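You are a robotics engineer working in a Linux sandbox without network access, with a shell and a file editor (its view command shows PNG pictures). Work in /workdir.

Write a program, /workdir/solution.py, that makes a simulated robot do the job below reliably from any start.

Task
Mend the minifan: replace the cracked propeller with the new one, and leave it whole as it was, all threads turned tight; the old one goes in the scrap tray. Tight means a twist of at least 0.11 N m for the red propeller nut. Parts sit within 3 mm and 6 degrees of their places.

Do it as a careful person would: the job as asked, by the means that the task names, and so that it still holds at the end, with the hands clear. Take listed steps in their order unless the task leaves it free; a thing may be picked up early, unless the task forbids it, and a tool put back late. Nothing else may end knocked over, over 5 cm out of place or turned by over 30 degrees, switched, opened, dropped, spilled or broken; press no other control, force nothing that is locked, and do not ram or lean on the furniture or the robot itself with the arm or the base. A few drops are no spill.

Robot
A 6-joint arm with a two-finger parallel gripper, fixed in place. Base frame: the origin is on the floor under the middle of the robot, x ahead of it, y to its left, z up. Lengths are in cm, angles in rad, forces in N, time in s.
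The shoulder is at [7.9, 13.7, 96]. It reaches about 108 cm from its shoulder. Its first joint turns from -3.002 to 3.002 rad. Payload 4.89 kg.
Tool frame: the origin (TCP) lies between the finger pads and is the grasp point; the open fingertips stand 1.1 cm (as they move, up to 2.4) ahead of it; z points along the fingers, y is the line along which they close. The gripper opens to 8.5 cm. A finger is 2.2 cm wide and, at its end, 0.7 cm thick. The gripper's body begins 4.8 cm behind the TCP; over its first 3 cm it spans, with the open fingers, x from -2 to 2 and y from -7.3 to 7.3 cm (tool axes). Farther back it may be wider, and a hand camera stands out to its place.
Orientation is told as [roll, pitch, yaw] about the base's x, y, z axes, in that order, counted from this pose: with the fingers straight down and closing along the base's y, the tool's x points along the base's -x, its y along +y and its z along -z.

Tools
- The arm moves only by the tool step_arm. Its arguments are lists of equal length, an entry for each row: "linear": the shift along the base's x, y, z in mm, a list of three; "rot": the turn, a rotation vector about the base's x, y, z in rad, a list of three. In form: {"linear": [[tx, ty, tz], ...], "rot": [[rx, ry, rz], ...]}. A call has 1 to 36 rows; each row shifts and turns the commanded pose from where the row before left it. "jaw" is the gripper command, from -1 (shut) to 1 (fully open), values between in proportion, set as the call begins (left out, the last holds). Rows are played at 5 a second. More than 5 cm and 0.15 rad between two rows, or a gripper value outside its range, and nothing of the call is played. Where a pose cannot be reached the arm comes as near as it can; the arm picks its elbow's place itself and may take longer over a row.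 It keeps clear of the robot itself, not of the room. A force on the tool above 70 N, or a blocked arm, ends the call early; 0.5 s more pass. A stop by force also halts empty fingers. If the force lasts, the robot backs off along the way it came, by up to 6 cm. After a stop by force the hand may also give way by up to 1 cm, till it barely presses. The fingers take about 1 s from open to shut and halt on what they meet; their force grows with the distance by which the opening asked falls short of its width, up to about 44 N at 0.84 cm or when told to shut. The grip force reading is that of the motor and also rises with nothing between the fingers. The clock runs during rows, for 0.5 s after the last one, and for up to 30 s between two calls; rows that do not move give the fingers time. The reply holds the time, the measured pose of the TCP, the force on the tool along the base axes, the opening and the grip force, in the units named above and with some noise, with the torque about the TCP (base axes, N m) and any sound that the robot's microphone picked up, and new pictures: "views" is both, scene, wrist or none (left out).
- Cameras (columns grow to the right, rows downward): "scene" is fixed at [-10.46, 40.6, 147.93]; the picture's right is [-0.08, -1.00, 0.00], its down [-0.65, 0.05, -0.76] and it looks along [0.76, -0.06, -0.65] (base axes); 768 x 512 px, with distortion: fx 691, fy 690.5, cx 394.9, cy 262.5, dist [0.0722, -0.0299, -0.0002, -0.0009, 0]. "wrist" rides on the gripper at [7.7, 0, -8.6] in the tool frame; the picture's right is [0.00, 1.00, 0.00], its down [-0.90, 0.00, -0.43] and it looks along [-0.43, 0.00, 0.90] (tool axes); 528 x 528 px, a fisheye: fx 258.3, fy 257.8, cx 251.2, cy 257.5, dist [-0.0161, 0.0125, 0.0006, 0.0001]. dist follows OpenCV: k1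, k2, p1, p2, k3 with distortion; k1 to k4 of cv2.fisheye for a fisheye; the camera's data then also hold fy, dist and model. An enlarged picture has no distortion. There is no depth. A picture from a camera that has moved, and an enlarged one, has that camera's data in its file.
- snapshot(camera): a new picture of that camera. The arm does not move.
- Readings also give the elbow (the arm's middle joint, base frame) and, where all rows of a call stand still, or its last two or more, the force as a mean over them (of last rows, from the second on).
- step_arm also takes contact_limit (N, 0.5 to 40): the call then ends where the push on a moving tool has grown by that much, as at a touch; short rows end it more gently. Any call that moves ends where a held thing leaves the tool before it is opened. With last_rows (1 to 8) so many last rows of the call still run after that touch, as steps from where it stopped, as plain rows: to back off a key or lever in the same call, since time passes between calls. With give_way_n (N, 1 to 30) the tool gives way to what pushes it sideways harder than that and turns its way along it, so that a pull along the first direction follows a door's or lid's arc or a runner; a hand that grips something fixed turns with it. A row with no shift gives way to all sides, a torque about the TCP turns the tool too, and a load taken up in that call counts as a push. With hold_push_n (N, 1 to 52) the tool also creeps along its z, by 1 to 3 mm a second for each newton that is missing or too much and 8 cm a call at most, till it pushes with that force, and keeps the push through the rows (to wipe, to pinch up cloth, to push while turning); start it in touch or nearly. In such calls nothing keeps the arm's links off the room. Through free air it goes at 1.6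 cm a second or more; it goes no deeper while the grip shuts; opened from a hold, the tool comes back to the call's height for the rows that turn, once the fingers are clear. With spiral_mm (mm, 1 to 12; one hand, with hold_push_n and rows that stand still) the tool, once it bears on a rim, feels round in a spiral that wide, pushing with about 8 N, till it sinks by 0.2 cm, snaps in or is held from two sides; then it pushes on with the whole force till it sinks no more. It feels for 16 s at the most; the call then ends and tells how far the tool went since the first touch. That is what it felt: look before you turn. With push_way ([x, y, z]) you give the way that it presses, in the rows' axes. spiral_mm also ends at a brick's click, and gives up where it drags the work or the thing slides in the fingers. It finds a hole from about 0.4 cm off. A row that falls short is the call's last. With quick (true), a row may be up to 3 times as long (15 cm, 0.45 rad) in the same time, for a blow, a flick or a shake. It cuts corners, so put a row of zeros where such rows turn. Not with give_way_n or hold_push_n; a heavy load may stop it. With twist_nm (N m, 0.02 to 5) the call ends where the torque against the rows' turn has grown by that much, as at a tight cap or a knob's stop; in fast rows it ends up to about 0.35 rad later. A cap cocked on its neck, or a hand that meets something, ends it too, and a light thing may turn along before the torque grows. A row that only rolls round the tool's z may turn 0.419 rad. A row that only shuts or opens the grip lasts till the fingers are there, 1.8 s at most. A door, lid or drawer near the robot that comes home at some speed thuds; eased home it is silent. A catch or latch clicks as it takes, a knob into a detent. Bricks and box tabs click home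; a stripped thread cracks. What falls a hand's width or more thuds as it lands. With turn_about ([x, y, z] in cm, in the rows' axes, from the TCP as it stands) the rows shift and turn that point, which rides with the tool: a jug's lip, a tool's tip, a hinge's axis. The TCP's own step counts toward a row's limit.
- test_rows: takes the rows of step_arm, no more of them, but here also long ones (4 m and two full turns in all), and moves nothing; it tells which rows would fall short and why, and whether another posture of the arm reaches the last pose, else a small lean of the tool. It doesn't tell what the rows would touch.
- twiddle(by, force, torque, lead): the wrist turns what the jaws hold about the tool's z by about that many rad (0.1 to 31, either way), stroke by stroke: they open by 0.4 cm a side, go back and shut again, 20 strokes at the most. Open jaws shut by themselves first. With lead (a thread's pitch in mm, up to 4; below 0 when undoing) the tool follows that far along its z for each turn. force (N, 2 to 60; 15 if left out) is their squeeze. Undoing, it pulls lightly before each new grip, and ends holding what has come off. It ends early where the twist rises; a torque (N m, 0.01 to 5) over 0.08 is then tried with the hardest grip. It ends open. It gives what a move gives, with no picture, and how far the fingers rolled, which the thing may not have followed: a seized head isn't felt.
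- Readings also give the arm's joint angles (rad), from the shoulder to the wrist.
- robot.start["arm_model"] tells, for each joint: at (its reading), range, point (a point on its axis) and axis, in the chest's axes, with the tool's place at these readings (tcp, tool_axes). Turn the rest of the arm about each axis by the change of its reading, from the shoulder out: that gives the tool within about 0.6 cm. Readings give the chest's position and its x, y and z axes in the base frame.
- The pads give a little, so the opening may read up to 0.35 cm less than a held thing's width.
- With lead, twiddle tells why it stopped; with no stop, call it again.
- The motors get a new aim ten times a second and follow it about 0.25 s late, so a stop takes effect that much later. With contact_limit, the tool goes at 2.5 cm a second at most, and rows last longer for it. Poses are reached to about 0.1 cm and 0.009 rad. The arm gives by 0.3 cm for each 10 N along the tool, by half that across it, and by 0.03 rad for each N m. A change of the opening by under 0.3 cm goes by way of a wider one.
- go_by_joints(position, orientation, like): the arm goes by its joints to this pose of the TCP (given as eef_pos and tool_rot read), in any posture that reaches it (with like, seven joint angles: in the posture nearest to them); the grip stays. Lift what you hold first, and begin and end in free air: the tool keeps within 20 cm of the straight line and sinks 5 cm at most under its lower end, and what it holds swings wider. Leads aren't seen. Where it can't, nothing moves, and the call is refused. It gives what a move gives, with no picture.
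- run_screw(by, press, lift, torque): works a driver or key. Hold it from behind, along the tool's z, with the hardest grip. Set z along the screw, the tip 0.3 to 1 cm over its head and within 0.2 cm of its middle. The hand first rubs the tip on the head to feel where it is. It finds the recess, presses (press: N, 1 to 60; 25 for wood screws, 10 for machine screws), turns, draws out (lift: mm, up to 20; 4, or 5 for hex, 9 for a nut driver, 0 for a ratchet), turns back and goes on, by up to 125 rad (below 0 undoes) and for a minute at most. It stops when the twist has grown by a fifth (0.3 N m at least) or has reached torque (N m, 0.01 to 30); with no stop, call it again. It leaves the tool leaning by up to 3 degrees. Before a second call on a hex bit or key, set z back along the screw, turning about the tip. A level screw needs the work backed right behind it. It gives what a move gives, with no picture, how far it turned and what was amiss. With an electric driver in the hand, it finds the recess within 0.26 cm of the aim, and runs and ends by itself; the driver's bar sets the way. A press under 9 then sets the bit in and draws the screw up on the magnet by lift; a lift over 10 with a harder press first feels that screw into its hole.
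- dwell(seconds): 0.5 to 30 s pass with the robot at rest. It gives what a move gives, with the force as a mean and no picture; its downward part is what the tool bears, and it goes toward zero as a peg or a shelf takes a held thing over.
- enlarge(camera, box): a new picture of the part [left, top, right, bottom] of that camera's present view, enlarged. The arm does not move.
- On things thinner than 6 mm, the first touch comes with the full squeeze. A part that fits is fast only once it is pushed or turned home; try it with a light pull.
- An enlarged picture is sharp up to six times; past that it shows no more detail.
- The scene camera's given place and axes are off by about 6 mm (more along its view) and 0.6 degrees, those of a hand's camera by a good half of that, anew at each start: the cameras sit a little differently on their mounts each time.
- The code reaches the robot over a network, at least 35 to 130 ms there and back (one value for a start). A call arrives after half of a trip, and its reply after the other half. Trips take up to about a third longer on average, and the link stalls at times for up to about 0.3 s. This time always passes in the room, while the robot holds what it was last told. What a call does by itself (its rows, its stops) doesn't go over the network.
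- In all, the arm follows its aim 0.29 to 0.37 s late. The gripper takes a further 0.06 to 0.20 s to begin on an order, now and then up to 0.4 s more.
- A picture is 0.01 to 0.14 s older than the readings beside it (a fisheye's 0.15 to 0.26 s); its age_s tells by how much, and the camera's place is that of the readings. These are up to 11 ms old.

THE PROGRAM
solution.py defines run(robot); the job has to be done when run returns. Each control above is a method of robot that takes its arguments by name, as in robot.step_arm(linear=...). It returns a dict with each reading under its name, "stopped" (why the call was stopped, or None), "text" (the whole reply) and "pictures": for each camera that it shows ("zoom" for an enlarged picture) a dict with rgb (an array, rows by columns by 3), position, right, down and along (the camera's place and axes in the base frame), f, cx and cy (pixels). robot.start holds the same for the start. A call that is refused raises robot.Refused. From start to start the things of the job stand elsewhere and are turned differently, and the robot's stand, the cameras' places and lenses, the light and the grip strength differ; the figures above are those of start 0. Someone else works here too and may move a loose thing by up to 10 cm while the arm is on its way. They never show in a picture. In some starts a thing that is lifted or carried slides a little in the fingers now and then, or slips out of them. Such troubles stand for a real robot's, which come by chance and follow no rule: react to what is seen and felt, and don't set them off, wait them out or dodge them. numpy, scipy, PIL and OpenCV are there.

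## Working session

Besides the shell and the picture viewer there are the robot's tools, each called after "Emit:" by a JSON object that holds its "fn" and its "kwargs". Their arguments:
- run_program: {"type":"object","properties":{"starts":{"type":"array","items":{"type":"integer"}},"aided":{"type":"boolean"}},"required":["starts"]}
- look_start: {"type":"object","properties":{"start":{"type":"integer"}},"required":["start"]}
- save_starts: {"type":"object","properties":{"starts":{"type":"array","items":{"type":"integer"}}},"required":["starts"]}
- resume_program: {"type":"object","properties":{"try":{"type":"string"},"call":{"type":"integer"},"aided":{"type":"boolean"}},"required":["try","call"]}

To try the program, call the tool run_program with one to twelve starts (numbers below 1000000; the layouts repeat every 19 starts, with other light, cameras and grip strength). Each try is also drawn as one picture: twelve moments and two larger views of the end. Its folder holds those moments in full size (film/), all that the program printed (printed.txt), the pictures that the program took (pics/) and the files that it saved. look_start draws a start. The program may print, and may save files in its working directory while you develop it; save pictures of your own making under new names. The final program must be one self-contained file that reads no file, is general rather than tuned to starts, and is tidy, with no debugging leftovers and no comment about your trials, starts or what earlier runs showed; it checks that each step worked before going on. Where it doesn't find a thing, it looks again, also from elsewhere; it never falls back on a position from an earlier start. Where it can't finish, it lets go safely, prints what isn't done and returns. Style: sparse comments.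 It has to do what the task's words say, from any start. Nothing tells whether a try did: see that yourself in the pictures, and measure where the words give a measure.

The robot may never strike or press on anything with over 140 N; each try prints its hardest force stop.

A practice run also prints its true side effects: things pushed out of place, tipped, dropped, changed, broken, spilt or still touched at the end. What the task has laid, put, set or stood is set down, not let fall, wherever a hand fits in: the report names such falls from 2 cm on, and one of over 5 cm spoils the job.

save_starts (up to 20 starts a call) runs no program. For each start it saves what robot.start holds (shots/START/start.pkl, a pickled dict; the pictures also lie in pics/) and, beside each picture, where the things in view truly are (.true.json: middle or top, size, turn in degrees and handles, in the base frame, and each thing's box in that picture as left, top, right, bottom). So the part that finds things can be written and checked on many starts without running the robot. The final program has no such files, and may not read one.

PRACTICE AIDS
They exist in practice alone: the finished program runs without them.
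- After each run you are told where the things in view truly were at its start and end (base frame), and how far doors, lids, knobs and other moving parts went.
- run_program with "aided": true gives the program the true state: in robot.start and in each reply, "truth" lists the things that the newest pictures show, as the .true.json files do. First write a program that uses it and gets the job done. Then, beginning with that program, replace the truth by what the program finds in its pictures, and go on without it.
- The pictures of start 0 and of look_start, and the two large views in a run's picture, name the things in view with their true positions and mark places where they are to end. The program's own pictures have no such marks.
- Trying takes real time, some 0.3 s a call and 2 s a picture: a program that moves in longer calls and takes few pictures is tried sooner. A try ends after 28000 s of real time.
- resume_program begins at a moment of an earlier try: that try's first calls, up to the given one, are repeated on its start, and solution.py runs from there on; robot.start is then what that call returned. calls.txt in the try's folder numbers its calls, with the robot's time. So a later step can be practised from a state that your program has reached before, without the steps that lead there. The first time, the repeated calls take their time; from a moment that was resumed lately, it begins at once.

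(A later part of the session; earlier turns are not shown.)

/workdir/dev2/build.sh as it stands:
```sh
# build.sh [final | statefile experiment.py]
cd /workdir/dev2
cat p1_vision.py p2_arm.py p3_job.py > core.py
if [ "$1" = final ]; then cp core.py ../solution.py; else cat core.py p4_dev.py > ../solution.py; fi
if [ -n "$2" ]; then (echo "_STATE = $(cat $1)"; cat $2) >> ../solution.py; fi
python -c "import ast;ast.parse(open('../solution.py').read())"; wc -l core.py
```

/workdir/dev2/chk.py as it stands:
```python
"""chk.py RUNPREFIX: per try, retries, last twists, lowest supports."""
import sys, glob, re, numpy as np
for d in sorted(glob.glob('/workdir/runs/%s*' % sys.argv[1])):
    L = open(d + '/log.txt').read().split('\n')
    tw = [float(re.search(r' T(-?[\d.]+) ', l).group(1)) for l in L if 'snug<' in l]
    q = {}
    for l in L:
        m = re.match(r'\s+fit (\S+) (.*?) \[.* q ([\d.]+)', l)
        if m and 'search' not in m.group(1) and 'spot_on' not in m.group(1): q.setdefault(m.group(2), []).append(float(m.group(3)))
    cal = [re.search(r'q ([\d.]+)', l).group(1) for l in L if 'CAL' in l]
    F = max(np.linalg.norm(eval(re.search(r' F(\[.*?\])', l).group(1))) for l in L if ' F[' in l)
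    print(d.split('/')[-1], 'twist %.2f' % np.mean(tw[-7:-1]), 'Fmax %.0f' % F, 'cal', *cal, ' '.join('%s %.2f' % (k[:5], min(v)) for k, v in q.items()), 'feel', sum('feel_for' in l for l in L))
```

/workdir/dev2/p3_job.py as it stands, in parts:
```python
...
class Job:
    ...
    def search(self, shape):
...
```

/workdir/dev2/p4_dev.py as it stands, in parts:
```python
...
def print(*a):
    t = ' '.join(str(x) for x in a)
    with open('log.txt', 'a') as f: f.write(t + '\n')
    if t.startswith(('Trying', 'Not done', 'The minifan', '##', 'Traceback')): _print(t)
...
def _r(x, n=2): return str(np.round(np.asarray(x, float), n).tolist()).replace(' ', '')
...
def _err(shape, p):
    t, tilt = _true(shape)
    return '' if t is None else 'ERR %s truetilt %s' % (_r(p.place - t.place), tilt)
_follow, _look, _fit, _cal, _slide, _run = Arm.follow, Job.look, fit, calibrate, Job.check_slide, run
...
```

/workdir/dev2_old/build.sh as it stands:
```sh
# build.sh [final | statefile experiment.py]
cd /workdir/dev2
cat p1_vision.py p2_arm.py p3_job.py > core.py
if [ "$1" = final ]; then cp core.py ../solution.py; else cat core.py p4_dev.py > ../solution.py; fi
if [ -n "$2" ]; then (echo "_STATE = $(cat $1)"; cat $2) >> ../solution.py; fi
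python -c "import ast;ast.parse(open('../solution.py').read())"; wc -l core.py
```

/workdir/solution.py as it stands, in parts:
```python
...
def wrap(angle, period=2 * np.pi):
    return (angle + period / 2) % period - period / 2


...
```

Emit:
{"fn": "run_program", "kwargs": {"starts": [1007,2149,3302,4481,5640,6763,7905,8094,9219,10402,11577,12690]}}

```text
start 1007: the program ran to its end; ended at 473 s after 246 calls; force stops 0; side effects: none; picture: runs/034_start1007/film.png
truly, at the start (base frame, cm): new propeller middle [63.4, 45.6, 74.1], turned -34.0 degrees; red propeller nut middle [47.7, 60.5, 84.1], turned -45.0 degrees; small wire guard middle [47.7, 60.5, 85.0], turned -45.0 degrees; cracked propeller middle [47.7, 60.1, 81.9], turned -45.0 degrees; scrap tray top [73.9, 31.5, 73.3], turned -45.0 degrees
truly, at the end (base frame, cm): new propeller middle [47.7, 60.2, 81.9], turned -45.0 degrees; red propeller nut middle [47.7, 60.6, 84.1], turned 40.0 degrees; small wire guard middle [47.7, 60.6, 85.0], turned -46.0 degrees; cracked propeller middle [73.6, 31.2, 74.5], turned -71.0 degrees; scrap tray top [73.9, 31.5, 73.3], turned -45.0 degrees; desk minifan middle [47.7, 60.6, 78.4], turned -45.0 degrees; repair board middle [51.3, 54.1, 72.4], turned -45.0 degrees; steel parts dish middle [53.7, 77.8, 73.3], turned -45.0 degrees
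truly, parts that move: left table drawer slides from 0 (shut) to 300 (open) mm: 0 at the start, 0 to 0 on the way, 0 at the end; right table drawer slides from 0 (shut) to 300 (open) mm: 0 at the start, 0 to 0 on the way, 0 at the end; rim ring clip turns from 0 (shut) to 80 (open) degrees: 80 at the start, 80 to 80 on the way, 80 at the end
The minifan is mended.

start 2149: the program ran to its end; ended at 493 s after 262 calls; force stops 0; side effects: none; picture: runs/034_start2149/film.png
truly, at the start (base frame, cm): new propeller middle [67.7, 43.3, 74.1], turned 141.0 degrees; red propeller nut middle [58.3, 64.0, 84.1], turned -45.0 degrees; small wire guard middle [58.3, 64.0, 85.0], turned -45.0 degrees; cracked propeller middle [58.3, 63.6, 81.9], turned -45.0 degrees; scrap tray top [84.5, 35.0, 73.3], turned -45.0 degrees
truly, at the end (base frame, cm): new propeller middle [58.8, 64.3, 81.9], turned 75.0 degrees; red propeller nut middle [58.5, 64.1, 84.1], turned 23.0 degrees; small wire guard middle [58.5, 64.1, 85.0], turned -46.0 degrees; cracked propeller middle [84.3, 34.7, 74.5], turned -66.0 degrees; scrap tray top [84.5, 35.0, 73.3], turned -45.0 degrees; desk minifan middle [58.5, 64.1, 78.4], turned -45.0 degrees; repair board middle [61.9, 57.6, 72.4], turned -45.0 degrees; steel parts dish middle [64.3, 81.3, 73.3], turned -45.0 degrees
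truly, parts that move: left table drawer slides from 0 (shut) to 300 (open) mm: 0 at the start, 0 to 0 on the way, 0 at the end; right table drawer slides from 0 (shut) to 300 (open) mm: 0 at the start, 0 to 0 on the way, 0 at the end; rim ring clip turns from 0 (shut) to 80 (open) degrees: 80 at the start, 80 to 80 on the way, 80 at the end
Trying again: the new propeller is not where it was.
The minifan is mended.

start 3302: the program ran to its end; ended at 530 s after 273 calls; force stops 0; side effects: none; picture: runs/034_start3302/film.png
truly, at the start (base frame, cm): new propeller middle [72.8, 56.2, 74.1], turned -45.0 degrees; red propeller nut middle [58.3, 71.1, 84.1], turned -45.0 degrees; small wire guard middle [58.3, 71.1, 85.0], turned -45.0 degrees; cracked propeller middle [58.3, 70.7, 81.9], turned -45.0 degrees; scrap tray top [84.5, 42.1, 73.3], turned -45.0 degrees
truly, at the end (base frame, cm): new propeller middle [58.3, 70.7, 81.9], turned -43.0 degrees; red propeller nut middle [58.4, 71.1, 84.1], turned 28.0 degrees; small wire guard middle [58.4, 71.1, 85.0], turned -42.0 degrees; cracked propeller middle [84.3, 41.8, 74.5], turned -70.0 degrees; scrap tray top [84.5, 42.1, 73.3], turned -45.0 degrees; desk minifan middle [58.4, 71.1, 78.4], turned -45.0 degrees; repair board middle [61.9, 64.7, 72.4], turned -45.0 degrees; steel parts dish middle [64.3, 88.4, 73.3], turned -45.0 degrees
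truly, parts that move: left table drawer slides from 0 (shut) to 300 (open) mm: 0 at the start, 0 to 0 on the way, 0 at the end; right table drawer slides from 0 (shut) to 300 (open) mm: 0 at the start, 0 to 0 on the way, 0 at the end; rim ring clip turns from 0 (shut) to 80 (open) degrees: 80 at the start, 80 to 80 on the way, 80 at the end
Trying again: the guard is not where it was.
Trying again: the guard hangs askew in the fingers.
The minifan is mended.

start 4481: the program ran to its end; ended at 453 s after 246 calls; force stops 0; side effects: none; picture: runs/034_start4481/film.png
truly, at the start (base frame, cm): new propeller middle [65.7, 49.1, 74.1], turned -45.0 degrees; red propeller nut middle [51.3, 64.0, 84.1], turned -45.0 degrees; small wire guard middle [51.3, 64.0, 85.0], turned -45.0 degrees; cracked propeller middle [51.2, 63.6, 81.9], turned -45.0 degrees; scrap tray top [77.4, 35.0, 73.3], turned -45.0 degrees
truly, at the end (base frame, cm): new propeller middle [51.2, 63.7, 81.9], turned -45.0 degrees; red propeller nut middle [51.2, 64.0, 84.1], turned 35.0 degrees; small wire guard middle [51.2, 64.0, 85.0], turned -44.0 degrees; cracked propeller middle [77.2, 34.8, 74.5], turned -74.0 degrees; scrap tray top [77.4, 35.0, 73.3], turned -45.0 degrees; desk minifan middle [51.2, 64.0, 78.4], turned -45.0 degrees; repair board middle [54.8, 57.6, 72.4], turned -45.0 degrees; steel parts dish middle [57.3, 81.3, 73.3], turned -45.0 degrees
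truly, parts that move: right table drawer slides from 0 (shut) to 300 (open) mm: 0 at the start, 0 to 0 on the way, 0 at the end; rim ring clip turns from 0 (shut) to 80 (open) degrees: 80 at the start, 80 to 80 on the way, 80 at the end
The minifan is mended.

start 5640: the program ran to its end; ended at 457 s after 246 calls; force stops 0; side effects: none; picture: runs/034_start5640/film.png
truly, at the start (base frame, cm): new propeller middle [65.7, 49.1, 74.1], turned -45.0 degrees; red propeller nut middle [51.2, 64.0, 84.1], turned -45.0 degrees; small wire guard middle [51.2, 64.0, 85.0], turned -45.0 degrees; cracked propeller middle [51.2, 63.6, 81.9], turned -45.0 degrees; scrap tray top [77.4, 35.0, 73.3], turned -45.0 degrees
truly, at the end (base frame, cm): new propeller middle [51.1, 63.7, 81.9], turned -45.0 degrees; red propeller nut middle [51.3, 64.1, 84.1], turned 41.0 degrees; small wire guard middle [51.3, 64.1, 85.0], turned -49.0 degrees; cracked propeller middle [77.4, 34.8, 74.5], turned -67.0 degrees; scrap tray top [77.4, 35.0, 73.3], turned -45.0 degrees; desk minifan middle [51.3, 64.1, 78.4], turned -45.0 degrees; repair board middle [54.8, 57.7, 72.4], turned -45.0 degrees; steel parts dish middle [57.2, 81.3, 73.3], turned -45.0 degrees
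truly, parts that move: left table drawer slides from 0 (shut) to 300 (open) mm: 0 at the start, 0 to 0 on the way, 0 at the end; right table drawer slides from 0 (shut) to 300 (open) mm: 0 at the start, 0 to 0 on the way, 0 at the end; rim ring clip turns from 0 (shut) to 80 (open) degrees: 80 at the start, 80 to 80 on the way, 80 at the end
The minifan is mended.

start 6763: the program ran to its end; ended at 474 s after 248 calls; force stops 0; side effects: none; picture: runs/034_start6763/film.png
truly, at the start (base frame, cm): new propeller middle [72.8, 56.2, 74.1], turned -45.0 degrees; red propeller nut middle [58.3, 71.1, 84.1], turned -45.0 degrees; small wire guard middle [58.3, 71.1, 85.0], turned -45.0 degrees; cracked propeller middle [58.3, 70.7, 81.9], turned -45.0 degrees; scrap tray top [84.5, 42.1, 73.3], turned -45.0 degrees
truly, at the end (base frame, cm): new propeller middle [58.3, 70.8, 81.9], turned -45.0 degrees; red propeller nut middle [58.4, 71.2, 84.1], turned 34.0 degrees; small wire guard middle [58.4, 71.2, 85.0], turned -45.0 degrees; cracked propeller middle [84.2, 41.7, 74.5], turned -70.0 degrees; scrap tray top [84.5, 42.1, 73.3], turned -45.0 degrees; desk minifan middle [58.4, 71.2, 78.4], turned -45.0 degrees; repair board middle [61.9, 64.7, 72.4], turned -45.0 degrees; steel parts dish middle [64.3, 88.4, 73.3], turned -45.0 degrees
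truly, parts that move: right table drawer slides from 0 (shut) to 300 (open) mm: 0 at the start, 0 to 0 on the way, 0 at the end; rim ring clip turns from 0 (shut) to 80 (open) degrees: 80 at the start, 80 to 80 on the way, 80 at the end
The minifan is mended.

start 7905: the program ran to its end; ended at 474 s after 247 calls; force stops 0; side effects: none; picture: runs/034_start7905/film.png
truly, at the start (base frame, cm): new propeller middle [62.0, 52.0, 74.1], turned 116.0 degrees; red propeller nut middle [51.3, 71.1, 84.1], turned -45.0 degrees; small wire guard middle [51.3, 71.1, 85.0], turned -45.0 degrees; cracked propeller middle [51.2, 70.7, 81.9], turned -45.0 degrees; scrap tray top [77.4, 42.1, 73.3], turned -45.0 degrees
truly, at the end (base frame, cm): new propeller middle [51.7, 71.3, 81.9], turned 76.0 degrees; red propeller nut middle [51.3, 71.2, 84.1], turned -1.0 degrees; small wire guard middle [51.3, 71.2, 85.0], turned -45.0 degrees; cracked propeller middle [77.0, 42.0, 74.5], turned -71.0 degrees; scrap tray top [77.5, 42.1, 73.3], turned -45.0 degrees; desk minifan middle [51.3, 71.2, 78.4], turned -44.0 degrees; repair board middle [54.8, 64.7, 72.4], turned -45.0 degrees; steel parts dish middle [57.3, 88.4, 73.3], turned -45.0 degrees
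truly, parts that move: left table drawer slides from 0 (shut) to 300 (open) mm: 0 at the start, 0 to 0 on the way, 0 at the end; right table drawer slides from 0 (shut) to 300 (open) mm: 0 at the start, 0 to 0 on the way, 0 at the end; rim ring clip turns from 0 (shut) to 80 (open) degrees: 80 at the start, 80 to 80 on the way, 80 at the end
The minifan is mended.

start 8094: the program ran to its end; ended at 474 s after 245 calls; force stops 0; side effects: none; picture: runs/034_start8094/film.png
truly, at the start (base frame, cm): new propeller middle [63.4, 45.6, 74.1], turned -34.0 degrees; red propeller nut middle [47.7, 60.5, 84.1], turned -45.0 degrees; small wire guard middle [47.7, 60.5, 85.0], turned -45.0 degrees; cracked propeller middle [47.7, 60.1, 81.9], turned -45.0 degrees; scrap tray top [73.9, 31.5, 73.3], turned -45.0 degrees; desk minifan middle [47.7, 60.5, 78.4], turned -45.0 degrees; repair board middle [51.3, 54.1, 72.4], turned -45.0 degrees
truly, at the end (base frame, cm): new propeller middle [47.7, 60.0, 81.9], turned -45.0 degrees; red propeller nut middle [47.8, 60.4, 84.1], turned 44.0 degrees; small wire guard middle [47.8, 60.4, 85.0], turned -44.0 degrees; cracked propeller middle [73.6, 31.2, 74.5], turned -70.0 degrees; scrap tray top [73.9, 31.5, 73.3], turned -45.0 degrees; desk minifan middle [47.8, 60.4, 78.4], turned -45.0 degrees; repair board middle [51.3, 54.1, 72.4], turned -45.0 degrees; steel parts dish middle [53.7, 77.8, 73.3], turned -45.0 degrees
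truly, parts that move: left table drawer slides from 0 (shut) to 300 (open) mm: 0 at the start, 0 to 0 on the way, 0 at the end; right table drawer slides from 0 (shut) to 300 (open) mm: 0 at the start, 0 to 0 on the way, 0 at the end; rim ring clip turns from 0 (shut) to 80 (open) degrees: 80 at the start, 80 to 80 on the way, 80 at the end
The minifan is mended.

start 9219: the program ran to its end; ended at 464 s after 246 calls; force stops 0; side effects: none; picture: runs/034_start9219/film.png
truly, at the start (base frame, cm): new propeller middle [70.9, 39.0, 74.1], turned -55.0 degrees; red propeller nut middle [54.8, 53.4, 84.1], turned -45.0 degrees; small wire guard middle [54.8, 53.4, 85.0], turned -45.0 degrees; cracked propeller middle [54.7, 53.0, 81.9], turned -45.0 degrees; scrap tray top [81.0, 24.4, 73.3], turned -45.0 degrees; desk minifan middle [54.8, 53.4, 78.4], turned -45.0 degrees; repair board middle [58.3, 47.0, 72.4], turned -45.0 degrees
truly, at the end (base frame, cm): new propeller middle [54.8, 53.1, 81.9], turned -45.0 degrees; red propeller nut middle [54.9, 53.4, 84.1], turned 36.0 degrees; small wire guard middle [54.9, 53.4, 85.0], turned -45.0 degrees; cracked propeller middle [80.8, 24.0, 74.5], turned -71.0 degrees; scrap tray top [81.0, 24.4, 73.3], turned -45.0 degrees; desk minifan middle [54.9, 53.4, 78.4], turned -45.0 degrees; repair board middle [58.3, 47.0, 72.4], turned -45.0 degrees; steel parts dish middle [60.8, 70.7, 73.3], turned -45.0 degrees
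truly, parts that move: right table drawer slides from 0 (shut) to 300 (open) mm: 0 at the start, 0 to 0 on the way, 0 at the end; rim ring clip turns from 0 (shut) to 80 (open) degrees: 80 at the start, 80 to 80 on the way, 80 at the end
The minifan is mended.

start 10402: the program ran to its end; ended at 454 s after 243 calls; force stops 0; side effects: none; picture: runs/034_start10402/film.png
truly, at the start (base frame, cm): new propeller middle [76.3, 52.7, 74.1], turned -45.0 degrees; red propeller nut middle [61.9, 67.5, 84.1], turned -45.0 degrees; small wire guard middle [61.9, 67.5, 85.0], turned -45.0 degrees; cracked propeller middle [61.8, 67.2, 81.9], turned -45.0 degrees; scrap tray top [88.0, 38.5, 73.3], turned -45.0 degrees
truly, at the end (base frame, cm): new propeller middle [61.8, 67.1, 81.9], turned -47.0 degrees; red propeller nut middle [61.9, 67.5, 84.1], turned 44.0 degrees; small wire guard middle [61.9, 67.5, 85.0], turned -46.0 degrees; cracked propeller middle [87.8, 38.2, 74.5], turned -70.0 degrees; scrap tray top [88.0, 38.5, 73.3], turned -45.0 degrees; desk minifan middle [61.9, 67.5, 78.4], turned -45.0 degrees; repair board middle [65.4, 61.1, 72.4], turned -45.0 degrees; steel parts dish middle [67.9, 84.9, 73.3], turned -45.0 degrees
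truly, parts that move: left table drawer slides from 0 (shut) to 300 (open) mm: 0 at the start, 0 to 0 on the way, 0 at the end; right table drawer slides from 0 (shut) to 300 (open) mm: 0 at the start, 0 to 0 on the way, 0 at the end; rim ring clip turns from 0 (shut) to 80 (open) degrees: 80 at the start, 80 to 80 on the way, 80 at the end
The minifan is mended.

start 11577: the program ran to its end; ended at 466 s after 248 calls; force stops 0; side effects: none; picture: runs/034_start11577/film.png
truly, at the start (base frame, cm): new propeller middle [61.9, 38.9, 74.1], turned 155.0 degrees; red propeller nut middle [51.3, 56.9, 84.1], turned -45.0 degrees; small wire guard middle [51.3, 56.9, 85.0], turned -45.0 degrees; cracked propeller middle [51.2, 56.5, 81.9], turned -45.0 degrees; scrap tray top [77.4, 27.9, 73.3], turned -45.0 degrees; desk minifan middle [51.3, 56.9, 78.4], turned -45.0 degrees
truly, at the end (base frame, cm): new propeller middle [51.1, 57.1, 81.9], turned -165.0 degrees; red propeller nut middle [51.3, 56.9, 84.1], turned 36.0 degrees; small wire guard middle [51.3, 56.9, 85.0], turned -46.0 degrees; cracked propeller middle [77.1, 27.6, 74.5], turned -72.0 degrees; scrap tray top [77.4, 27.9, 73.3], turned -45.0 degrees; desk minifan middle [51.3, 56.9, 78.4], turned -45.0 degrees; repair board middle [54.8, 50.5, 72.4], turned -45.0 degrees; steel parts dish middle [57.3, 74.2, 73.3], turned -45.0 degrees
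truly, parts that move: left table drawer slides from 0 (shut) to 300 (open) mm: 0 at the start, 0 to 0 on the way, 0 at the end; right table drawer slides from 0 (shut) to 300 (open) mm: 0 at the start, 0 to 0 on the way, 0 at the end; rim ring clip turns from 0 (shut) to 80 (open) degrees: 80 at the start, 80 to 80 on the way, 80 at the end
The minifan is mended.

start 12690: the program ran to its end; ended at 541 s after 280 calls; force stops 0; side effects: none; picture: runs/034_start12690/film.png
truly, at the start (base frame, cm): new propeller middle [72.8, 56.2, 74.1], turned -45.0 degrees; red propeller nut middle [58.3, 71.1, 84.1], turned -45.0 degrees; small wire guard middle [58.3, 71.1, 85.0], turned -45.0 degrees; cracked propeller middle [58.3, 70.7, 81.9], turned -45.0 degrees; scrap tray top [84.5, 42.1, 73.3], turned -45.0 degrees
truly, at the end (base frame, cm): new propeller middle [58.2, 70.9, 81.9], turned -44.0 degrees; red propeller nut middle [58.3, 71.3, 84.1], turned 38.0 degrees; small wire guard middle [58.3, 71.3, 85.0], turned -46.0 degrees; cracked propeller middle [84.2, 41.7, 74.5], turned -70.0 degrees; scrap tray top [84.5, 42.1, 73.3], turned -45.0 degrees; desk minifan middle [58.3, 71.3, 78.4], turned -45.0 degrees; repair board middle [61.9, 64.7, 72.4], turned -45.0 degrees; steel parts dish middle [64.3, 88.4, 73.3], turned -45.0 degrees
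truly, parts that move: left table drawer slides from 0 (shut) to 300 (open) mm: 0 at the start, 0 to 0 on the way, 0 at the end; right table drawer slides from 0 (shut) to 300 (open) mm: 0 at the start, 0 to 0 on the way, 0 at the end; rim ring clip turns from 0 (shut) to 80 (open) degrees: 80 at the start, 80 to 80 on the way, 80 at the end
Trying again: the guard is not where it was.
Trying again: the guard hangs askew in the fingers.
The minifan is mended.
```

```bash
cd /workdir; python dev2/chk.py 034; for r in 034_start3302 034_start12690; do echo == $r; sed -n '/Trying again: the guard is not/,$p' runs/$r/log.txt | grep "fit inspect<search\|grasp<fetch n1 j\|Trying\|confirm<set_down g\|lower<" | cut -c1-160; done; grep -n "guard.*q 0.3" runs/033_start41/log.txt | cut -c1-160; grep "snug<" runs/034_start7905/log.txt | sed 's/.* y\([-0-9.]*\) .* T\([-0-9.]*\) .*/\1:\2/' | tr '\n' ' '
```

```text
034_start1007 twist 0.16 Fmax 11 cal 0.96 guard 0.82 nut 0.98 fan 0.59 crack 0.90 scrap 1.00 new p 0.85 feel 0
034_start10402 twist 0.16 Fmax 12 cal 1.00 guard 0.84 nut 0.99 fan 0.54 crack 0.90 scrap 0.95 new p 0.86 feel 0
034_start11577 twist 0.17 Fmax 12 cal 0.97 guard 0.83 nut 0.98 fan 0.53 crack 0.94 scrap 0.98 new p 0.85 feel 0
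034_start12690 twist 0.17 Fmax 11 cal 0.97 guard 0.07 nut 1.00 fan 0.54 crack 0.86 scrap 1.00 new p 0.86 feel 1
034_start2149 twist 0.16 Fmax 11 cal 0.97 guard 0.32 nut 1.00 fan 0.55 crack 0.92 scrap 1.00 new p 0.10 feel 0
034_start3302 twist 0.16 Fmax 10 cal 0.97 guard 0.05 nut 1.00 fan 0.58 crack 0.89 scrap 1.00 new p 0.88 feel 0
034_start4481 twist 0.16 Fmax 11 cal 0.98 guard 0.83 nut 0.97 fan 0.49 crack 0.90 scrap 0.89 new p 0.85 feel 0
034_start5640 twist 0.16 Fmax 12 cal 0.98 guard 0.84 nut 0.99 fan 0.52 crack 0.89 scrap 1.00 new p 0.86 feel 0
034_start6763 twist 0.19 Fmax 10 cal 0.96 guard 0.83 nut 0.98 fan 0.56 crack 0.88 scrap 1.00 new p 0.86 feel 0
034_start7905 twist 0.16 Fmax 12 cal 0.95 guard 0.76 nut 1.00 fan 0.53 crack 0.88 scrap 0.94 new p 0.86 feel 0
034_start8094 twist 0.18 Fmax 11 cal 0.96 guard 0.83 nut 0.98 fan 0.56 crack 0.90 scrap 1.00 new p 0.85 feel 0
034_start9219 twist 0.17 Fmax 11 cal 1.00 guard 0.86 nut 0.99 fan 0.58 crack 0.94 scrap 1.00 new p 0.89 feel 0
== 034_start3302
Trying again: the guard is not where it was.
    fit inspect<search guard [45.79,86.72,77.32] moved [0.01,0.02,0.01] tilt 0.0 q 0.97 
 469.5 grasp<fetch n1 j [45.39,86.06,78.49] y1.00 e[-0.04,-0.05,-0.0] F[0.0,-0.1,-1.0] T0.02 w4.38  
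Trying again: the guard hangs askew in the fingers.
    fit confirm<set_down guard [38.95,81.19,77.31] moved [0.11,0.04,-0.0] tilt 0.0 q 0.85 
 499.6 grasp<fetch n1 j [39.01,81.05,78.33] y1.03 e[0.07,-0.08,0.01] F[0.4,-0.3,-0.4] T0.00 w4.34  
 512.9 lower<mount_guard n24 c [58.39,71.07,88.26] y1.00 e[0.04,0.02,0.63] F[0.0,0.5,0.5] T-0.01 w4.34 row 24: the force on the tool heard: snap
== 034_start12690
Trying again: the guard is not where it was.
    fit inspect<search guard [45.53,84.38,77.29] moved [0.01,0.02,0.01] tilt 0.0 q 0.95 
 478.6 grasp<fetch n1 j [45.13,83.95,78.45] y0.60 e[0.13,0.0,-0.01] F[-0.1,-0.9,-0.9] T0.03 w4.37  
Trying again: the guard hangs askew in the fingers.
    fit confirm<set_down guard [38.49,81.26,77.34] moved [-0.01,-0.16,-0.0] tilt 0.1 q 0.84 
 511.6 grasp<fetch n1 j [38.58,81.28,78.34] y1.04 e[0.04,0.04,-0.01] F[0.6,1.1,0.6] T-0.01 w4.35  
 524.8 lower<mount_guard n24 c [58.28,71.3,88.26] y0.99 e[-0.04,-0.02,0.63] F[-0.2,0.5,0.8] T0.04 w4.35 row 24: the force on the tool heard: snap
7:    fit find_guard<survey guard [65.71,54.09,74.26] moved [0.1,0.66,0.65] tilt 0.0 q 0.33 
-1.03:-0.05 -1.05:0.07 -1.08:0.13 -1.11:0.11 -1.15:0.16 -1.17:0.15 -1.20:0.13 -1.23:0.16 -1.26:0.14 -1.29:0.16 -1.32:0.18 -1.35:0.19 -1.35:0.18 
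```

```bash
cd /workdir; python - <<'E'
import glob,re,numpy as np
rows=[]
for d in sorted(glob.glob('runs/03[034]_*'))+sorted(glob.glob('runs/027_*')):
    try: L=open(d+'/log.txt').read().split('\n')
    except: L=open(d+'/printed.txt').read().split('\n')
    groups=[];cur=None
    for l in L:
        if 'snug<' in l:
            if cur is None: cur=[];groups.append(cur)
            cur.append(float(re.search(r' T(-?[\d.]+) ',l).group(1)))
        else: cur=None
    rows.append((d.split('start')[1],[len(g)-2 for g in groups]))
print(' '.join('%s:%s'%(a,'+'.join(map(str,b))) for a,b in rows))
E
grep -B5 -A6 "feel_for" runs/034_start12690/log.txt | cut -c1-260
```

```text
19:8 20:8 21:8 22:6 23:11 24:9 25:10 26:9 27:9 28:7 29:8 30:7 31:7 32:7 33:12 34:9 35:12 36:8 37:8 38:12 39:12 40:8 41:6 42:11 1007:10 10402:7 11577:12 12690:11 2149:10 3302:8 4481:10 5640:10 6763:12 7905:11 8094:9 9219:10 13:11 14:9 15:6 16:10 17:11 18:9
 245.1 travel<bring_to_fan n4 c [58.55,71.08,89.21] y0.56 e[0.15,-0.02,-0.03] F[0.9,-0.4,-0.6] T0.02 w3.27  
  PIC 24 check_slide<bring_to_fan
    SLIDE new propeller [-0.02,0.0,-1.6] tilt 0.1 was [-0.02,0.0,-1.6] true None None
 246.9 travel<bring_to_fan n4 c [58.55,71.08,89.2] y0.56 e[0.15,-0.02,-0.04] F[0.3,0.4,-0.1] T-0.02 w3.27  
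 249.5 lower<mount_new n18 c [58.41,71.08,86.8] y0.56 e[0.01,-0.02,2.86] F[-1.1,-0.5,-1.7] T-0.01 w3.27 row 10: the force on the tool 
 258.4 feel_for_shaft<mount_new n3 hs [58.34,70.99,84.73] y0.56 e[-0.07,-0.11,-2.07] F[0.5,1.3,-0.7] T-0.01 w3.27 row 3: it sank and bears again, or is held from two sides; the commanded pose is now the measured one 
 259.7 lower<mount_new n3 c [58.35,70.99,84.73] y0.56 e[0.01,0.0,0.79] F[0.8,0.0,1.2] T0.02 w3.27 row 3: the force on the tool  
 261.0 release<mount_new n1 j [58.42,71.03,84.7] y0.56 e[0.08,0.04,-0.03] F[0.5,0.0,0.1] T0.04 w4.99  
 262.6 release<mount_new n4  [58.39,70.85,87.57] y0.56 e[0.05,-0.13,-0.15] F[-0.5,0.1,0.2] T-0.01 w4.99  
 264.7 travel<close_views n7  [58.39,70.96,91.35] y0.09 e[0.01,-0.13,0.01] F[-0.3,0.6,-0.4] T-0.01 w4.99  
  PIC 25 close_views<inspect
 268.3 travel<close_views n14  [58.31,71.13,91.41] y1.48 e[-0.07,0.04,0.07] F[-0.2,1.0,-0.1] T0.00 w4.99  
```

```bash
cd /workdir/dev2; sh build.sh final; cd ..; cmp solution.py dev2/core.py && echo same; python -m pyflakes solution.py 2>&1 | head; awk 'length>120' solution.py; grep -n "open(\|pickle\|truth\|import \|print(" solution.py; echo; grep -n "#" solution.py | grep -v "# ---"; python - <<'E'
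import ast,re
s=open('/workdir/solution.py').read(); t=ast.parse(s)
names=[n.name for n in ast.walk(t) if isinstance(n,(ast.FunctionDef,ast.ClassDef))]+[x.id for n in t.body if isinstance(n,ast.Assign) for tg in n.targets for x in ast.walk(tg) if isinstance(x,ast.Name)]
print('unused:',[n for n in names if len(re.findall(r'\b'+n+r'\b',s))<2])
E
```

```text
1247 core.py
same
python3.13: No module named pyflakes
2:from dataclasses import dataclass
4:import cv2
5:import numpy as np
6:from scipy import ndimage
7:from scipy.spatial.transform import Rotation
1236:                print(f'Trying again: {mishap}.')
1247:    print(f"Not done: {'; '.join(undone)}." if undone else 'The minifan is mended.')

90:# A shape's origin is the middle of its top. An edge point holds its place,
91:# its tangent and the normals of the two faces that meet there.
129:    edges: list             # pairs of a colour and edge points
130:    plan: list              # polygons of the view from above
131:    depth: float            # of that view under the top
134:    period: float = 0.0     # the turn after which it looks the same; 0 for round things
135:    width: float = 0.0      # between the fingers
136:    bites: tuple = (0, 0)   # how far the fingers can reach over its top and over its bottom
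137:    rests: tuple = (0,)     # the tilts at which it can lie, best first
229:        self.redness = np.tanh(0.25 - 6 * self.straw)       # saturates, since red fades on grazing faces
281:# Per colour: the least step of tint at an edge, where the tint sets in, and where it gives out.
285:# How far a fit may move a pose along and about three axes.
460:GIVE = 0.05             # cm for each N that the hand presses with
587:SEATS = {GUARD: 3.2, NUT: 1.0, OLD: -0.9, NEW: -0.9}     # heights of the parts' tops over the shaft's tip
589:PIVOTS = 10.4           # the knobs of the fan's stand are this far from its axis
591:STROKE = 2.8            # the hand rolls this far to either side
592:LEANS = (-0.6, 0.95)    # the hand can lean this far about the fingers' line before it meets the board
593:TIGHT = 0.16            # N m; the task asks for 0.11 at least
594:PRESS = 10              # N; keeps the fan from rocking and turning along with the nut
596:ATTEMPTS = 10           # in a row without getting further
622:        self.poses = {}                 # where the things lie, as far as known
623:        self.placed = set()             # the parts that are where they are to end
624:        self.misses = []                # the hand's poses in the grasps that have just failed
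866:                # From below, only the pads' corners get past the blades to the hub.
unused: ['run', '__call__', '__matmul__']
```

Emit:
{"fn": "run_program", "kwargs": {"starts": [20011,31342,42673,53004,64335,75666,86997,97328,108659,219990,321321,432652]}}

```text
start 20011: the program ran to its end; ended at 506 s after 259 calls; force stops 0; side effects: none; picture: runs/035_start20011/film.png
truly, at the start (base frame, cm): new propeller middle [70.9, 39.0, 74.1], turned -55.0 degrees; red propeller nut middle [54.8, 53.4, 84.1], turned -45.0 degrees; small wire guard middle [54.8, 53.4, 85.0], turned -45.0 degrees; cracked propeller middle [54.7, 53.0, 81.9], turned -45.0 degrees; scrap tray top [81.0, 24.4, 73.3], turned -45.0 degrees; desk minifan middle [54.8, 53.4, 78.4], turned -45.0 degrees; repair board middle [58.3, 47.0, 72.4], turned -45.0 degrees
truly, at the end (base frame, cm): new propeller middle [54.8, 52.9, 81.9], turned -46.0 degrees; red propeller nut middle [54.8, 53.3, 84.1], turned 20.0 degrees; small wire guard middle [54.8, 53.3, 85.0], turned -45.0 degrees; cracked propeller middle [80.6, 24.2, 74.5], turned -73.0 degrees; scrap tray top [81.0, 24.4, 73.3], turned -45.0 degrees; desk minifan middle [54.8, 53.3, 78.4], turned -46.0 degrees; repair board middle [58.3, 47.0, 72.4], turned -45.0 degrees; steel parts dish middle [60.8, 70.7, 73.3], turned -45.0 degrees
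truly, parts that move: right table drawer slides from 0 (shut) to 300 (open) mm: 0 at the start, 0 to 0 on the way, 0 at the end; rim ring clip turns from 0 (shut) to 80 (open) degrees: 80 at the start, 80 to 80 on the way, 80 at the end
Trying again: the guard slipped out of the fingers.
The minifan is mended.

start 31342: the program ran to its end; ended at 575 s after 276 calls; force stops 0; side effects: none; picture: runs/035_start31342/film.png
truly, at the start (base frame, cm): new propeller middle [69.2, 52.7, 74.1], turned -45.0 degrees; red propeller nut middle [54.8, 67.5, 84.1], turned -45.0 degrees; small wire guard middle [54.8, 67.5, 85.0], turned -45.0 degrees; cracked propeller middle [54.7, 67.2, 81.9], turned -45.0 degrees; scrap tray top [80.9, 38.6, 73.3], turned -45.0 degrees
truly, at the end (base frame, cm): new propeller middle [54.8, 67.2, 81.9], turned -45.0 degrees; red propeller nut middle [54.8, 67.6, 84.1], turned 41.0 degrees; small wire guard middle [54.8, 67.6, 85.0], turned -44.0 degrees; cracked propeller middle [80.8, 38.2, 74.5], turned -62.0 degrees; scrap tray top [81.0, 38.6, 73.3], turned -45.0 degrees; desk minifan middle [54.8, 67.6, 78.4], turned -45.0 degrees; repair board middle [58.3, 61.2, 72.4], turned -45.0 degrees; steel parts dish middle [60.8, 84.9, 73.3], turned -45.0 degrees
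truly, parts that move: left table drawer slides from 0 (shut) to 300 (open) mm: 0 at the start, 0 to 0 on the way, 0 at the end; right table drawer slides from 0 (shut) to 300 (open) mm: 0 at the start, 0 to 0 on the way, 0 at the end; rim ring clip turns from 0 (shut) to 80 (open) degrees: 80 at the start, 80 to 80 on the way, 80 at the end
Trying again: the new propeller is not where it was.
Trying again: the new propeller slipped out of the fingers.
Trying again: the arm was stopped on its way.
The minifan is mended.

start 42673: the program ran to its end; ended at 462 s after 244 calls; force stops 0; side effects: none; picture: runs/035_start42673/film.png
truly, at the start (base frame, cm): new propeller middle [72.8, 56.2, 74.1], turned -45.0 degrees; red propeller nut middle [58.3, 71.1, 84.1], turned -45.0 degrees; small wire guard middle [58.3, 71.1, 85.0], turned -45.0 degrees; cracked propeller middle [58.3, 70.7, 81.9], turned -45.0 degrees; scrap tray top [84.5, 42.1, 73.3], turned -45.0 degrees
truly, at the end (base frame, cm): new propeller middle [58.4, 70.7, 81.9], turned -45.0 degrees; red propeller nut middle [58.4, 71.1, 84.1], turned 46.0 degrees; small wire guard middle [58.4, 71.1, 85.0], turned -45.0 degrees; cracked propeller middle [84.3, 41.7, 74.5], turned -71.0 degrees; scrap tray top [84.5, 42.1, 73.3], turned -45.0 degrees; desk minifan middle [58.4, 71.1, 78.4], turned -45.0 degrees; repair board middle [61.9, 64.7, 72.4], turned -45.0 degrees; steel parts dish middle [64.3, 88.4, 73.3], turned -45.0 degrees
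truly, parts that move: left table drawer slides from 0 (shut) to 300 (open) mm: 0 at the start, 0 to 0 on the way, 0 at the end; right table drawer slides from 0 (shut) to 300 (open) mm: 0 at the start, 0 to 0 on the way, 0 at the end; rim ring clip turns from 0 (shut) to 80 (open) degrees: 80 at the start, 80 to 80 on the way, 80 at the end
The minifan is mended.

start 53004: the program ran to its end; ended at 501 s after 260 calls; force stops 0; side effects: none; picture: runs/035_start53004/film.png
truly, at the start (base frame, cm): new propeller middle [71.2, 41.6, 74.1], turned -25.0 degrees; red propeller nut middle [58.3, 56.9, 84.1], turned -45.0 degrees; small wire guard middle [58.3, 56.9, 85.0], turned -45.0 degrees; cracked propeller middle [58.3, 56.5, 81.9], turned -45.0 degrees; scrap tray top [84.5, 27.9, 73.3], turned -45.0 degrees
truly, at the end (base frame, cm): new propeller middle [58.3, 56.6, 81.9], turned -45.0 degrees; red propeller nut middle [58.3, 57.0, 84.1], turned 37.0 degrees; small wire guard middle [58.3, 57.0, 85.0], turned -44.0 degrees; cracked propeller middle [84.2, 27.5, 74.5], turned -72.0 degrees; scrap tray top [84.5, 27.9, 73.3], turned -45.0 degrees; desk minifan middle [58.3, 57.0, 78.4], turned -45.0 degrees; repair board middle [61.9, 50.6, 72.4], turned -45.0 degrees; steel parts dish middle [64.3, 74.2, 73.3], turned -45.0 degrees
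truly, parts that move: left table drawer slides from 0 (shut) to 300 (open) mm: 0 at the start, 0 to 0 on the way, 0 at the end; right table drawer slides from 0 (shut) to 300 (open) mm: 0 at the start, 0 to 0 on the way, 0 at the end; rim ring clip turns from 0 (shut) to 80 (open) degrees: 80 at the start, 80 to 80 on the way, 80 at the end
Trying again: the new propeller is not where it was.
The minifan is mended.

start 64335: the program ran to its end; ended at 468 s after 246 calls; force stops 0; side effects: none; picture: runs/035_start64335/film.png
truly, at the start (base frame, cm): new propeller middle [62.0, 52.0, 74.1], turned 116.0 degrees; red propeller nut middle [51.3, 71.1, 84.1], turned -45.0 degrees; small wire guard middle [51.3, 71.1, 85.0], turned -45.0 degrees; cracked propeller middle [51.2, 70.7, 81.9], turned -45.0 degrees; scrap tray top [77.4, 42.1, 73.3], turned -45.0 degrees; desk minifan middle [51.3, 71.1, 78.4], turned -45.0 degrees
truly, at the end (base frame, cm): new propeller middle [51.6, 71.2, 81.9], turned 75.0 degrees; red propeller nut middle [51.3, 71.0, 84.1], turned 43.0 degrees; small wire guard middle [51.3, 71.0, 85.0], turned -45.0 degrees; cracked propeller middle [77.1, 41.9, 74.5], turned -72.0 degrees; scrap tray top [77.4, 42.1, 73.3], turned -45.0 degrees; desk minifan middle [51.3, 71.0, 78.4], turned -45.0 degrees; repair board middle [54.8, 64.7, 72.4], turned -45.0 degrees; steel parts dish middle [57.3, 88.4, 73.3], turned -45.0 degrees
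truly, parts that move: left table drawer slides from 0 (shut) to 300 (open) mm: 0 at the start, 0 to 0 on the way, 0 at the end; right table drawer slides from 0 (shut) to 300 (open) mm: 0 at the start, 0 to 0 on the way, 0 at the end; rim ring clip turns from 0 (shut) to 80 (open) degrees: 80 at the start, 80 to 80 on the way, 80 at the end
The minifan is mended.

start 75666: the program ran to its end; ended at 459 s after 246 calls; force stops 0; side effects: none; picture: runs/035_start75666/film.png
truly, at the start (base frame, cm): new propeller middle [66.4, 49.9, 74.1], turned -55.0 degrees; red propeller nut middle [58.3, 71.1, 84.1], turned -45.0 degrees; small wire guard middle [58.3, 71.1, 85.0], turned -45.0 degrees; cracked propeller middle [58.2, 70.7, 81.9], turned -45.0 degrees; scrap tray top [84.5, 42.1, 73.3], turned -45.0 degrees
truly, at the end (base frame, cm): new propeller middle [58.3, 70.7, 81.9], turned -39.0 degrees; red propeller nut middle [58.3, 71.1, 84.1], turned 41.0 degrees; small wire guard middle [58.3, 71.1, 85.0], turned -46.0 degrees; cracked propeller middle [84.2, 41.8, 74.5], turned -70.0 degrees; scrap tray top [84.5, 42.1, 73.3], turned -45.0 degrees; desk minifan middle [58.3, 71.1, 78.4], turned -45.0 degrees; repair board middle [61.8, 64.7, 72.4], turned -45.0 degrees; steel parts dish middle [64.3, 88.4, 73.3], turned -45.0 degrees
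truly, parts that move: right table drawer slides from 0 (shut) to 300 (open) mm: 0 at the start, 0 to 0 on the way, 0 at the end; rim ring clip turns from 0 (shut) to 80 (open) degrees: 80 at the start, 80 to 80 on the way, 80 at the end
The minifan is mended.

start 86997: the program ran to its end; ended at 469 s after 247 calls; force stops 0; side effects: none; picture: runs/035_start86997/film.png
truly, at the start (base frame, cm): new propeller middle [72.8, 56.2, 74.1], turned -45.0 degrees; red propeller nut middle [58.3, 71.1, 84.1], turned -45.0 degrees; small wire guard middle [58.3, 71.1, 85.0], turned -45.0 degrees; cracked propeller middle [58.3, 70.7, 81.9], turned -45.0 degrees; scrap tray top [84.5, 42.1, 73.3], turned -45.0 degrees
truly, at the end (base frame, cm): new propeller middle [58.3, 70.7, 81.9], turned -45.0 degrees; red propeller nut middle [58.4, 71.1, 84.1], turned 15.0 degrees; small wire guard middle [58.4, 71.1, 85.0], turned -42.0 degrees; cracked propeller middle [84.2, 41.9, 74.5], turned -70.0 degrees; scrap tray top [84.5, 42.1, 73.3], turned -45.0 degrees; desk minifan middle [58.4, 71.1, 78.4], turned -45.0 degrees; repair board middle [61.9, 64.7, 72.4], turned -45.0 degrees; steel parts dish middle [64.3, 88.4, 73.3], turned -45.0 degrees
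truly, parts that move: left table drawer slides from 0 (shut) to 300 (open) mm: 0 at the start, 0 to 0 on the way, 0 at the end; right table drawer slides from 0 (shut) to 300 (open) mm: 0 at the start, 0 to 0 on the way, 0 at the end; rim ring clip turns from 0 (shut) to 80 (open) degrees: 80 at the start, 80 to 80 on the way, 80 at the end
The minifan is mended.

start 97328: the program ran to its end; ended at 483 s after 260 calls; force stops 0; side effects: none; picture: runs/035_start97328/film.png
truly, at the start (base frame, cm): new propeller middle [64.8, 63.1, 74.1], turned 29.0 degrees; red propeller nut middle [51.3, 78.1, 84.1], turned -45.0 degrees; small wire guard middle [51.3, 78.1, 85.0], turned -45.0 degrees; cracked propeller middle [51.2, 77.8, 81.9], turned -45.0 degrees; scrap tray top [77.4, 49.1, 73.3], turned -45.0 degrees
truly, at the end (base frame, cm): new propeller middle [51.7, 78.4, 81.9], turned 74.0 degrees; red propeller nut middle [51.3, 78.2, 84.1], turned 41.0 degrees; small wire guard middle [51.3, 78.2, 85.0], turned -45.0 degrees; cracked propeller middle [77.1, 49.0, 74.5], turned -70.0 degrees; scrap tray top [77.4, 49.2, 73.3], turned -45.0 degrees; desk minifan middle [51.3, 78.2, 78.4], turned -45.0 degrees; repair board middle [54.8, 71.8, 72.4], turned -45.0 degrees; steel parts dish middle [57.3, 95.5, 73.3], turned -45.0 degrees
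truly, parts that move: left table drawer slides from 0 (shut) to 300 (open) mm: 0 at the start, 0 to 0 on the way, 0 at the end; right table drawer slides from 0 (shut) to 300 (open) mm: 0 at the start, 0 to 0 on the way, 0 at the end; rim ring clip turns from 0 (shut) to 80 (open) degrees: 80 at the start, 80 to 80 on the way, 80 at the end
Trying again: the nut is not where it was.
The minifan is mended.

start 108659: the program ran to its end; ended at 577 s after 289 calls; force stops 0; side effects: none; picture: runs/035_start108659/film.png
truly, at the start (base frame, cm): new propeller middle [72.8, 56.2, 74.1], turned -45.0 degrees; red propeller nut middle [58.3, 71.1, 84.1], turned -45.0 degrees; small wire guard middle [58.3, 71.1, 85.0], turned -45.0 degrees; cracked propeller middle [58.3, 70.7, 81.9], turned -45.0 degrees; scrap tray top [84.5, 42.1, 73.3], turned -45.0 degrees
truly, at the end (base frame, cm): new propeller middle [58.2, 70.7, 81.9], turned -46.0 degrees; red propeller nut middle [58.2, 71.0, 84.1], turned 30.0 degrees; small wire guard middle [58.2, 71.0, 85.0], turned -40.0 degrees; cracked propeller middle [84.2, 41.8, 74.5], turned -72.0 degrees; scrap tray top [84.5, 42.1, 73.3], turned -45.0 degrees; desk minifan middle [58.2, 71.0, 78.4], turned -46.0 degrees; repair board middle [61.9, 64.7, 72.4], turned -45.0 degrees; steel parts dish middle [64.3, 88.4, 73.3], turned -45.0 degrees
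truly, parts that move: left table drawer slides from 0 (shut) to 300 (open) mm: 0 at the start, 0 to 0 on the way, 0 at the end; right table drawer slides from 0 (shut) to 300 (open) mm: 0 at the start, 0 to 0 on the way, 0 at the end; rim ring clip turns from 0 (shut) to 80 (open) degrees: 80 at the start, 80 to 80 on the way, 80 at the end
Trying again: the guard is not where it was.
Trying again: the guard slipped out of the fingers.
Trying again: the guard hangs askew in the fingers.
Trying again: the guard slipped out of the fingers.
The minifan is mended.

start 219990: the program ran to its end; ended at 502 s after 245 calls; force stops 0; side effects: none; picture: runs/035_start219990/film.png
truly, at the start (base frame, cm): new propeller middle [66.4, 49.9, 74.1], turned -55.0 degrees; red propeller nut middle [58.3, 71.1, 84.1], turned -45.0 degrees; small wire guard middle [58.3, 71.1, 85.0], turned -45.0 degrees; cracked propeller middle [58.3, 70.7, 81.9], turned -45.0 degrees; scrap tray top [84.5, 42.1, 73.3], turned -45.0 degrees
truly, at the end (base frame, cm): new propeller middle [58.3, 70.7, 81.9], turned -42.0 degrees; red propeller nut middle [58.4, 71.1, 84.1], turned 26.0 degrees; small wire guard middle [58.4, 71.1, 85.0], turned -42.0 degrees; cracked propeller middle [84.2, 41.8, 74.5], turned -70.0 degrees; scrap tray top [84.5, 42.1, 73.3], turned -45.0 degrees; desk minifan middle [58.4, 71.1, 78.4], turned -45.0 degrees; repair board middle [61.9, 64.7, 72.4], turned -45.0 degrees; steel parts dish middle [64.3, 88.4, 73.3], turned -45.0 degrees
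truly, parts that move: right table drawer slides from 0 (shut) to 300 (open) mm: 0 at the start, 0 to 0 on the way, 0 at the end; rim ring clip turns from 0 (shut) to 80 (open) degrees: 80 at the start, 80 to 80 on the way, 80 at the end
Trying again: the guard slipped out of the fingers.
The minifan is mended.

start 321321: the program ran to its end; ended at 516 s after 272 calls; force stops 0; side effects: none; picture: runs/035_start321321/film.png
truly, at the start (base frame, cm): new propeller middle [70.3, 54.9, 74.1], turned 122.0 degrees; red propeller nut middle [58.3, 71.1, 84.1], turned -45.0 degrees; small wire guard middle [58.3, 71.1, 85.0], turned -45.0 degrees; cracked propeller middle [58.3, 70.7, 81.9], turned -45.0 degrees; scrap tray top [84.5, 42.1, 73.3], turned -45.0 degrees
truly, at the end (base frame, cm): new propeller middle [58.8, 71.2, 81.9], turned 76.0 degrees; red propeller nut middle [58.4, 71.1, 84.1], turned 31.0 degrees; small wire guard middle [58.4, 71.1, 85.0], turned -43.0 degrees; cracked propeller middle [84.3, 41.8, 74.5], turned -70.0 degrees; scrap tray top [84.5, 42.1, 73.3], turned -45.0 degrees; desk minifan middle [58.4, 71.1, 78.4], turned -45.0 degrees; repair board middle [61.9, 64.7, 72.4], turned -45.0 degrees; steel parts dish middle [64.3, 88.4, 73.3], turned -45.0 degrees
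truly, parts that move: right table drawer slides from 0 (shut) to 300 (open) mm: 0 at the start, 0 to 0 on the way, 0 at the end; rim ring clip turns from 0 (shut) to 80 (open) degrees: 80 at the start, 80 to 80 on the way, 80 at the end
Trying again: the guard is not where it was.
Trying again: the guard hangs askew in the fingers.
The minifan is mended.

start 432652: the program ran to its end; ended at 476 s after 248 calls; force stops 0; side effects: none; picture: runs/035_start432652/film.png
truly, at the start (base frame, cm): new propeller middle [69.1, 51.2, 74.1], turned 127.0 degrees; red propeller nut middle [58.3, 71.1, 84.1], turned -45.0 degrees; small wire guard middle [58.3, 71.1, 85.0], turned -45.0 degrees; cracked propeller middle [58.2, 70.7, 81.9], turned -45.0 degrees; scrap tray top [84.5, 42.1, 73.3], turned -45.0 degrees
truly, at the end (base frame, cm): new propeller middle [58.1, 71.3, 81.9], turned -161.0 degrees; red propeller nut middle [58.4, 71.1, 84.1], turned 38.0 degrees; small wire guard middle [58.4, 71.1, 85.0], turned -46.0 degrees; cracked propeller middle [84.3, 41.8, 74.5], turned -70.0 degrees; scrap tray top [84.5, 42.1, 73.3], turned -45.0 degrees; desk minifan middle [58.4, 71.1, 78.4], turned -45.0 degrees; repair board middle [61.8, 64.7, 72.4], turned -45.0 degrees; steel parts dish middle [64.3, 88.4, 73.3], turned -45.0 degrees
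truly, parts that move: right table drawer slides from 0 (shut) to 300 (open) mm: 0 at the start, 0 to 0 on the way, 0 at the end; rim ring clip turns from 0 (shut) to 80 (open) degrees: 80 at the start, 80 to 80 on the way, 80 at the end
The minifan is mended.
```

```bash
cd /workdir; tail -3 runs/035_start75666/calls.txt | cut -c1-250; python - <<'E'
import cv2,glob,numpy as np
ims=[]
for d in sorted(glob.glob('/workdir/runs/035_*'), key=lambda d:int(d.split('start')[1])):
    im=cv2.imread(d+'/film.png')[600:1000,780:1140]
    im=cv2.imread(sorted(glob.glob(d+'/film/*'))[-1]); im=cv2.resize(im,(420,280),interpolation=cv2.INTER_AREA)
    cv2.putText(im,d.split('_')[1],(5,15),0,.5,(0,255,255),1); ims.append(im)
cv2.imwrite('/tmp/m1.png',np.vstack([np.hstack(ims[i:i+3]) for i in range(0,12,3)]))
E
cd dev2; python - <<'E'
d=open('p4_dev.py').read()
d=d.replace("""'ERR %s truetilt %s' % (_r(p.place - t.place), tilt)""","""'ERR %s truetilt %s yaw %.1f true %.1f' % (_r(p.place - t.place), tilt, np.degrees(wrap(p.yaw, 2.0944)), np.degrees(wrap(t.yaw, 2.0944)))""")
open('p4_dev.py','w').write(d)
E
cp ../solution.py /workdir/dev2/final_035.py
```

```text
244 456.7 s step_arm
245 456.8 s snapshot
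246 459.1 s step_arm
```

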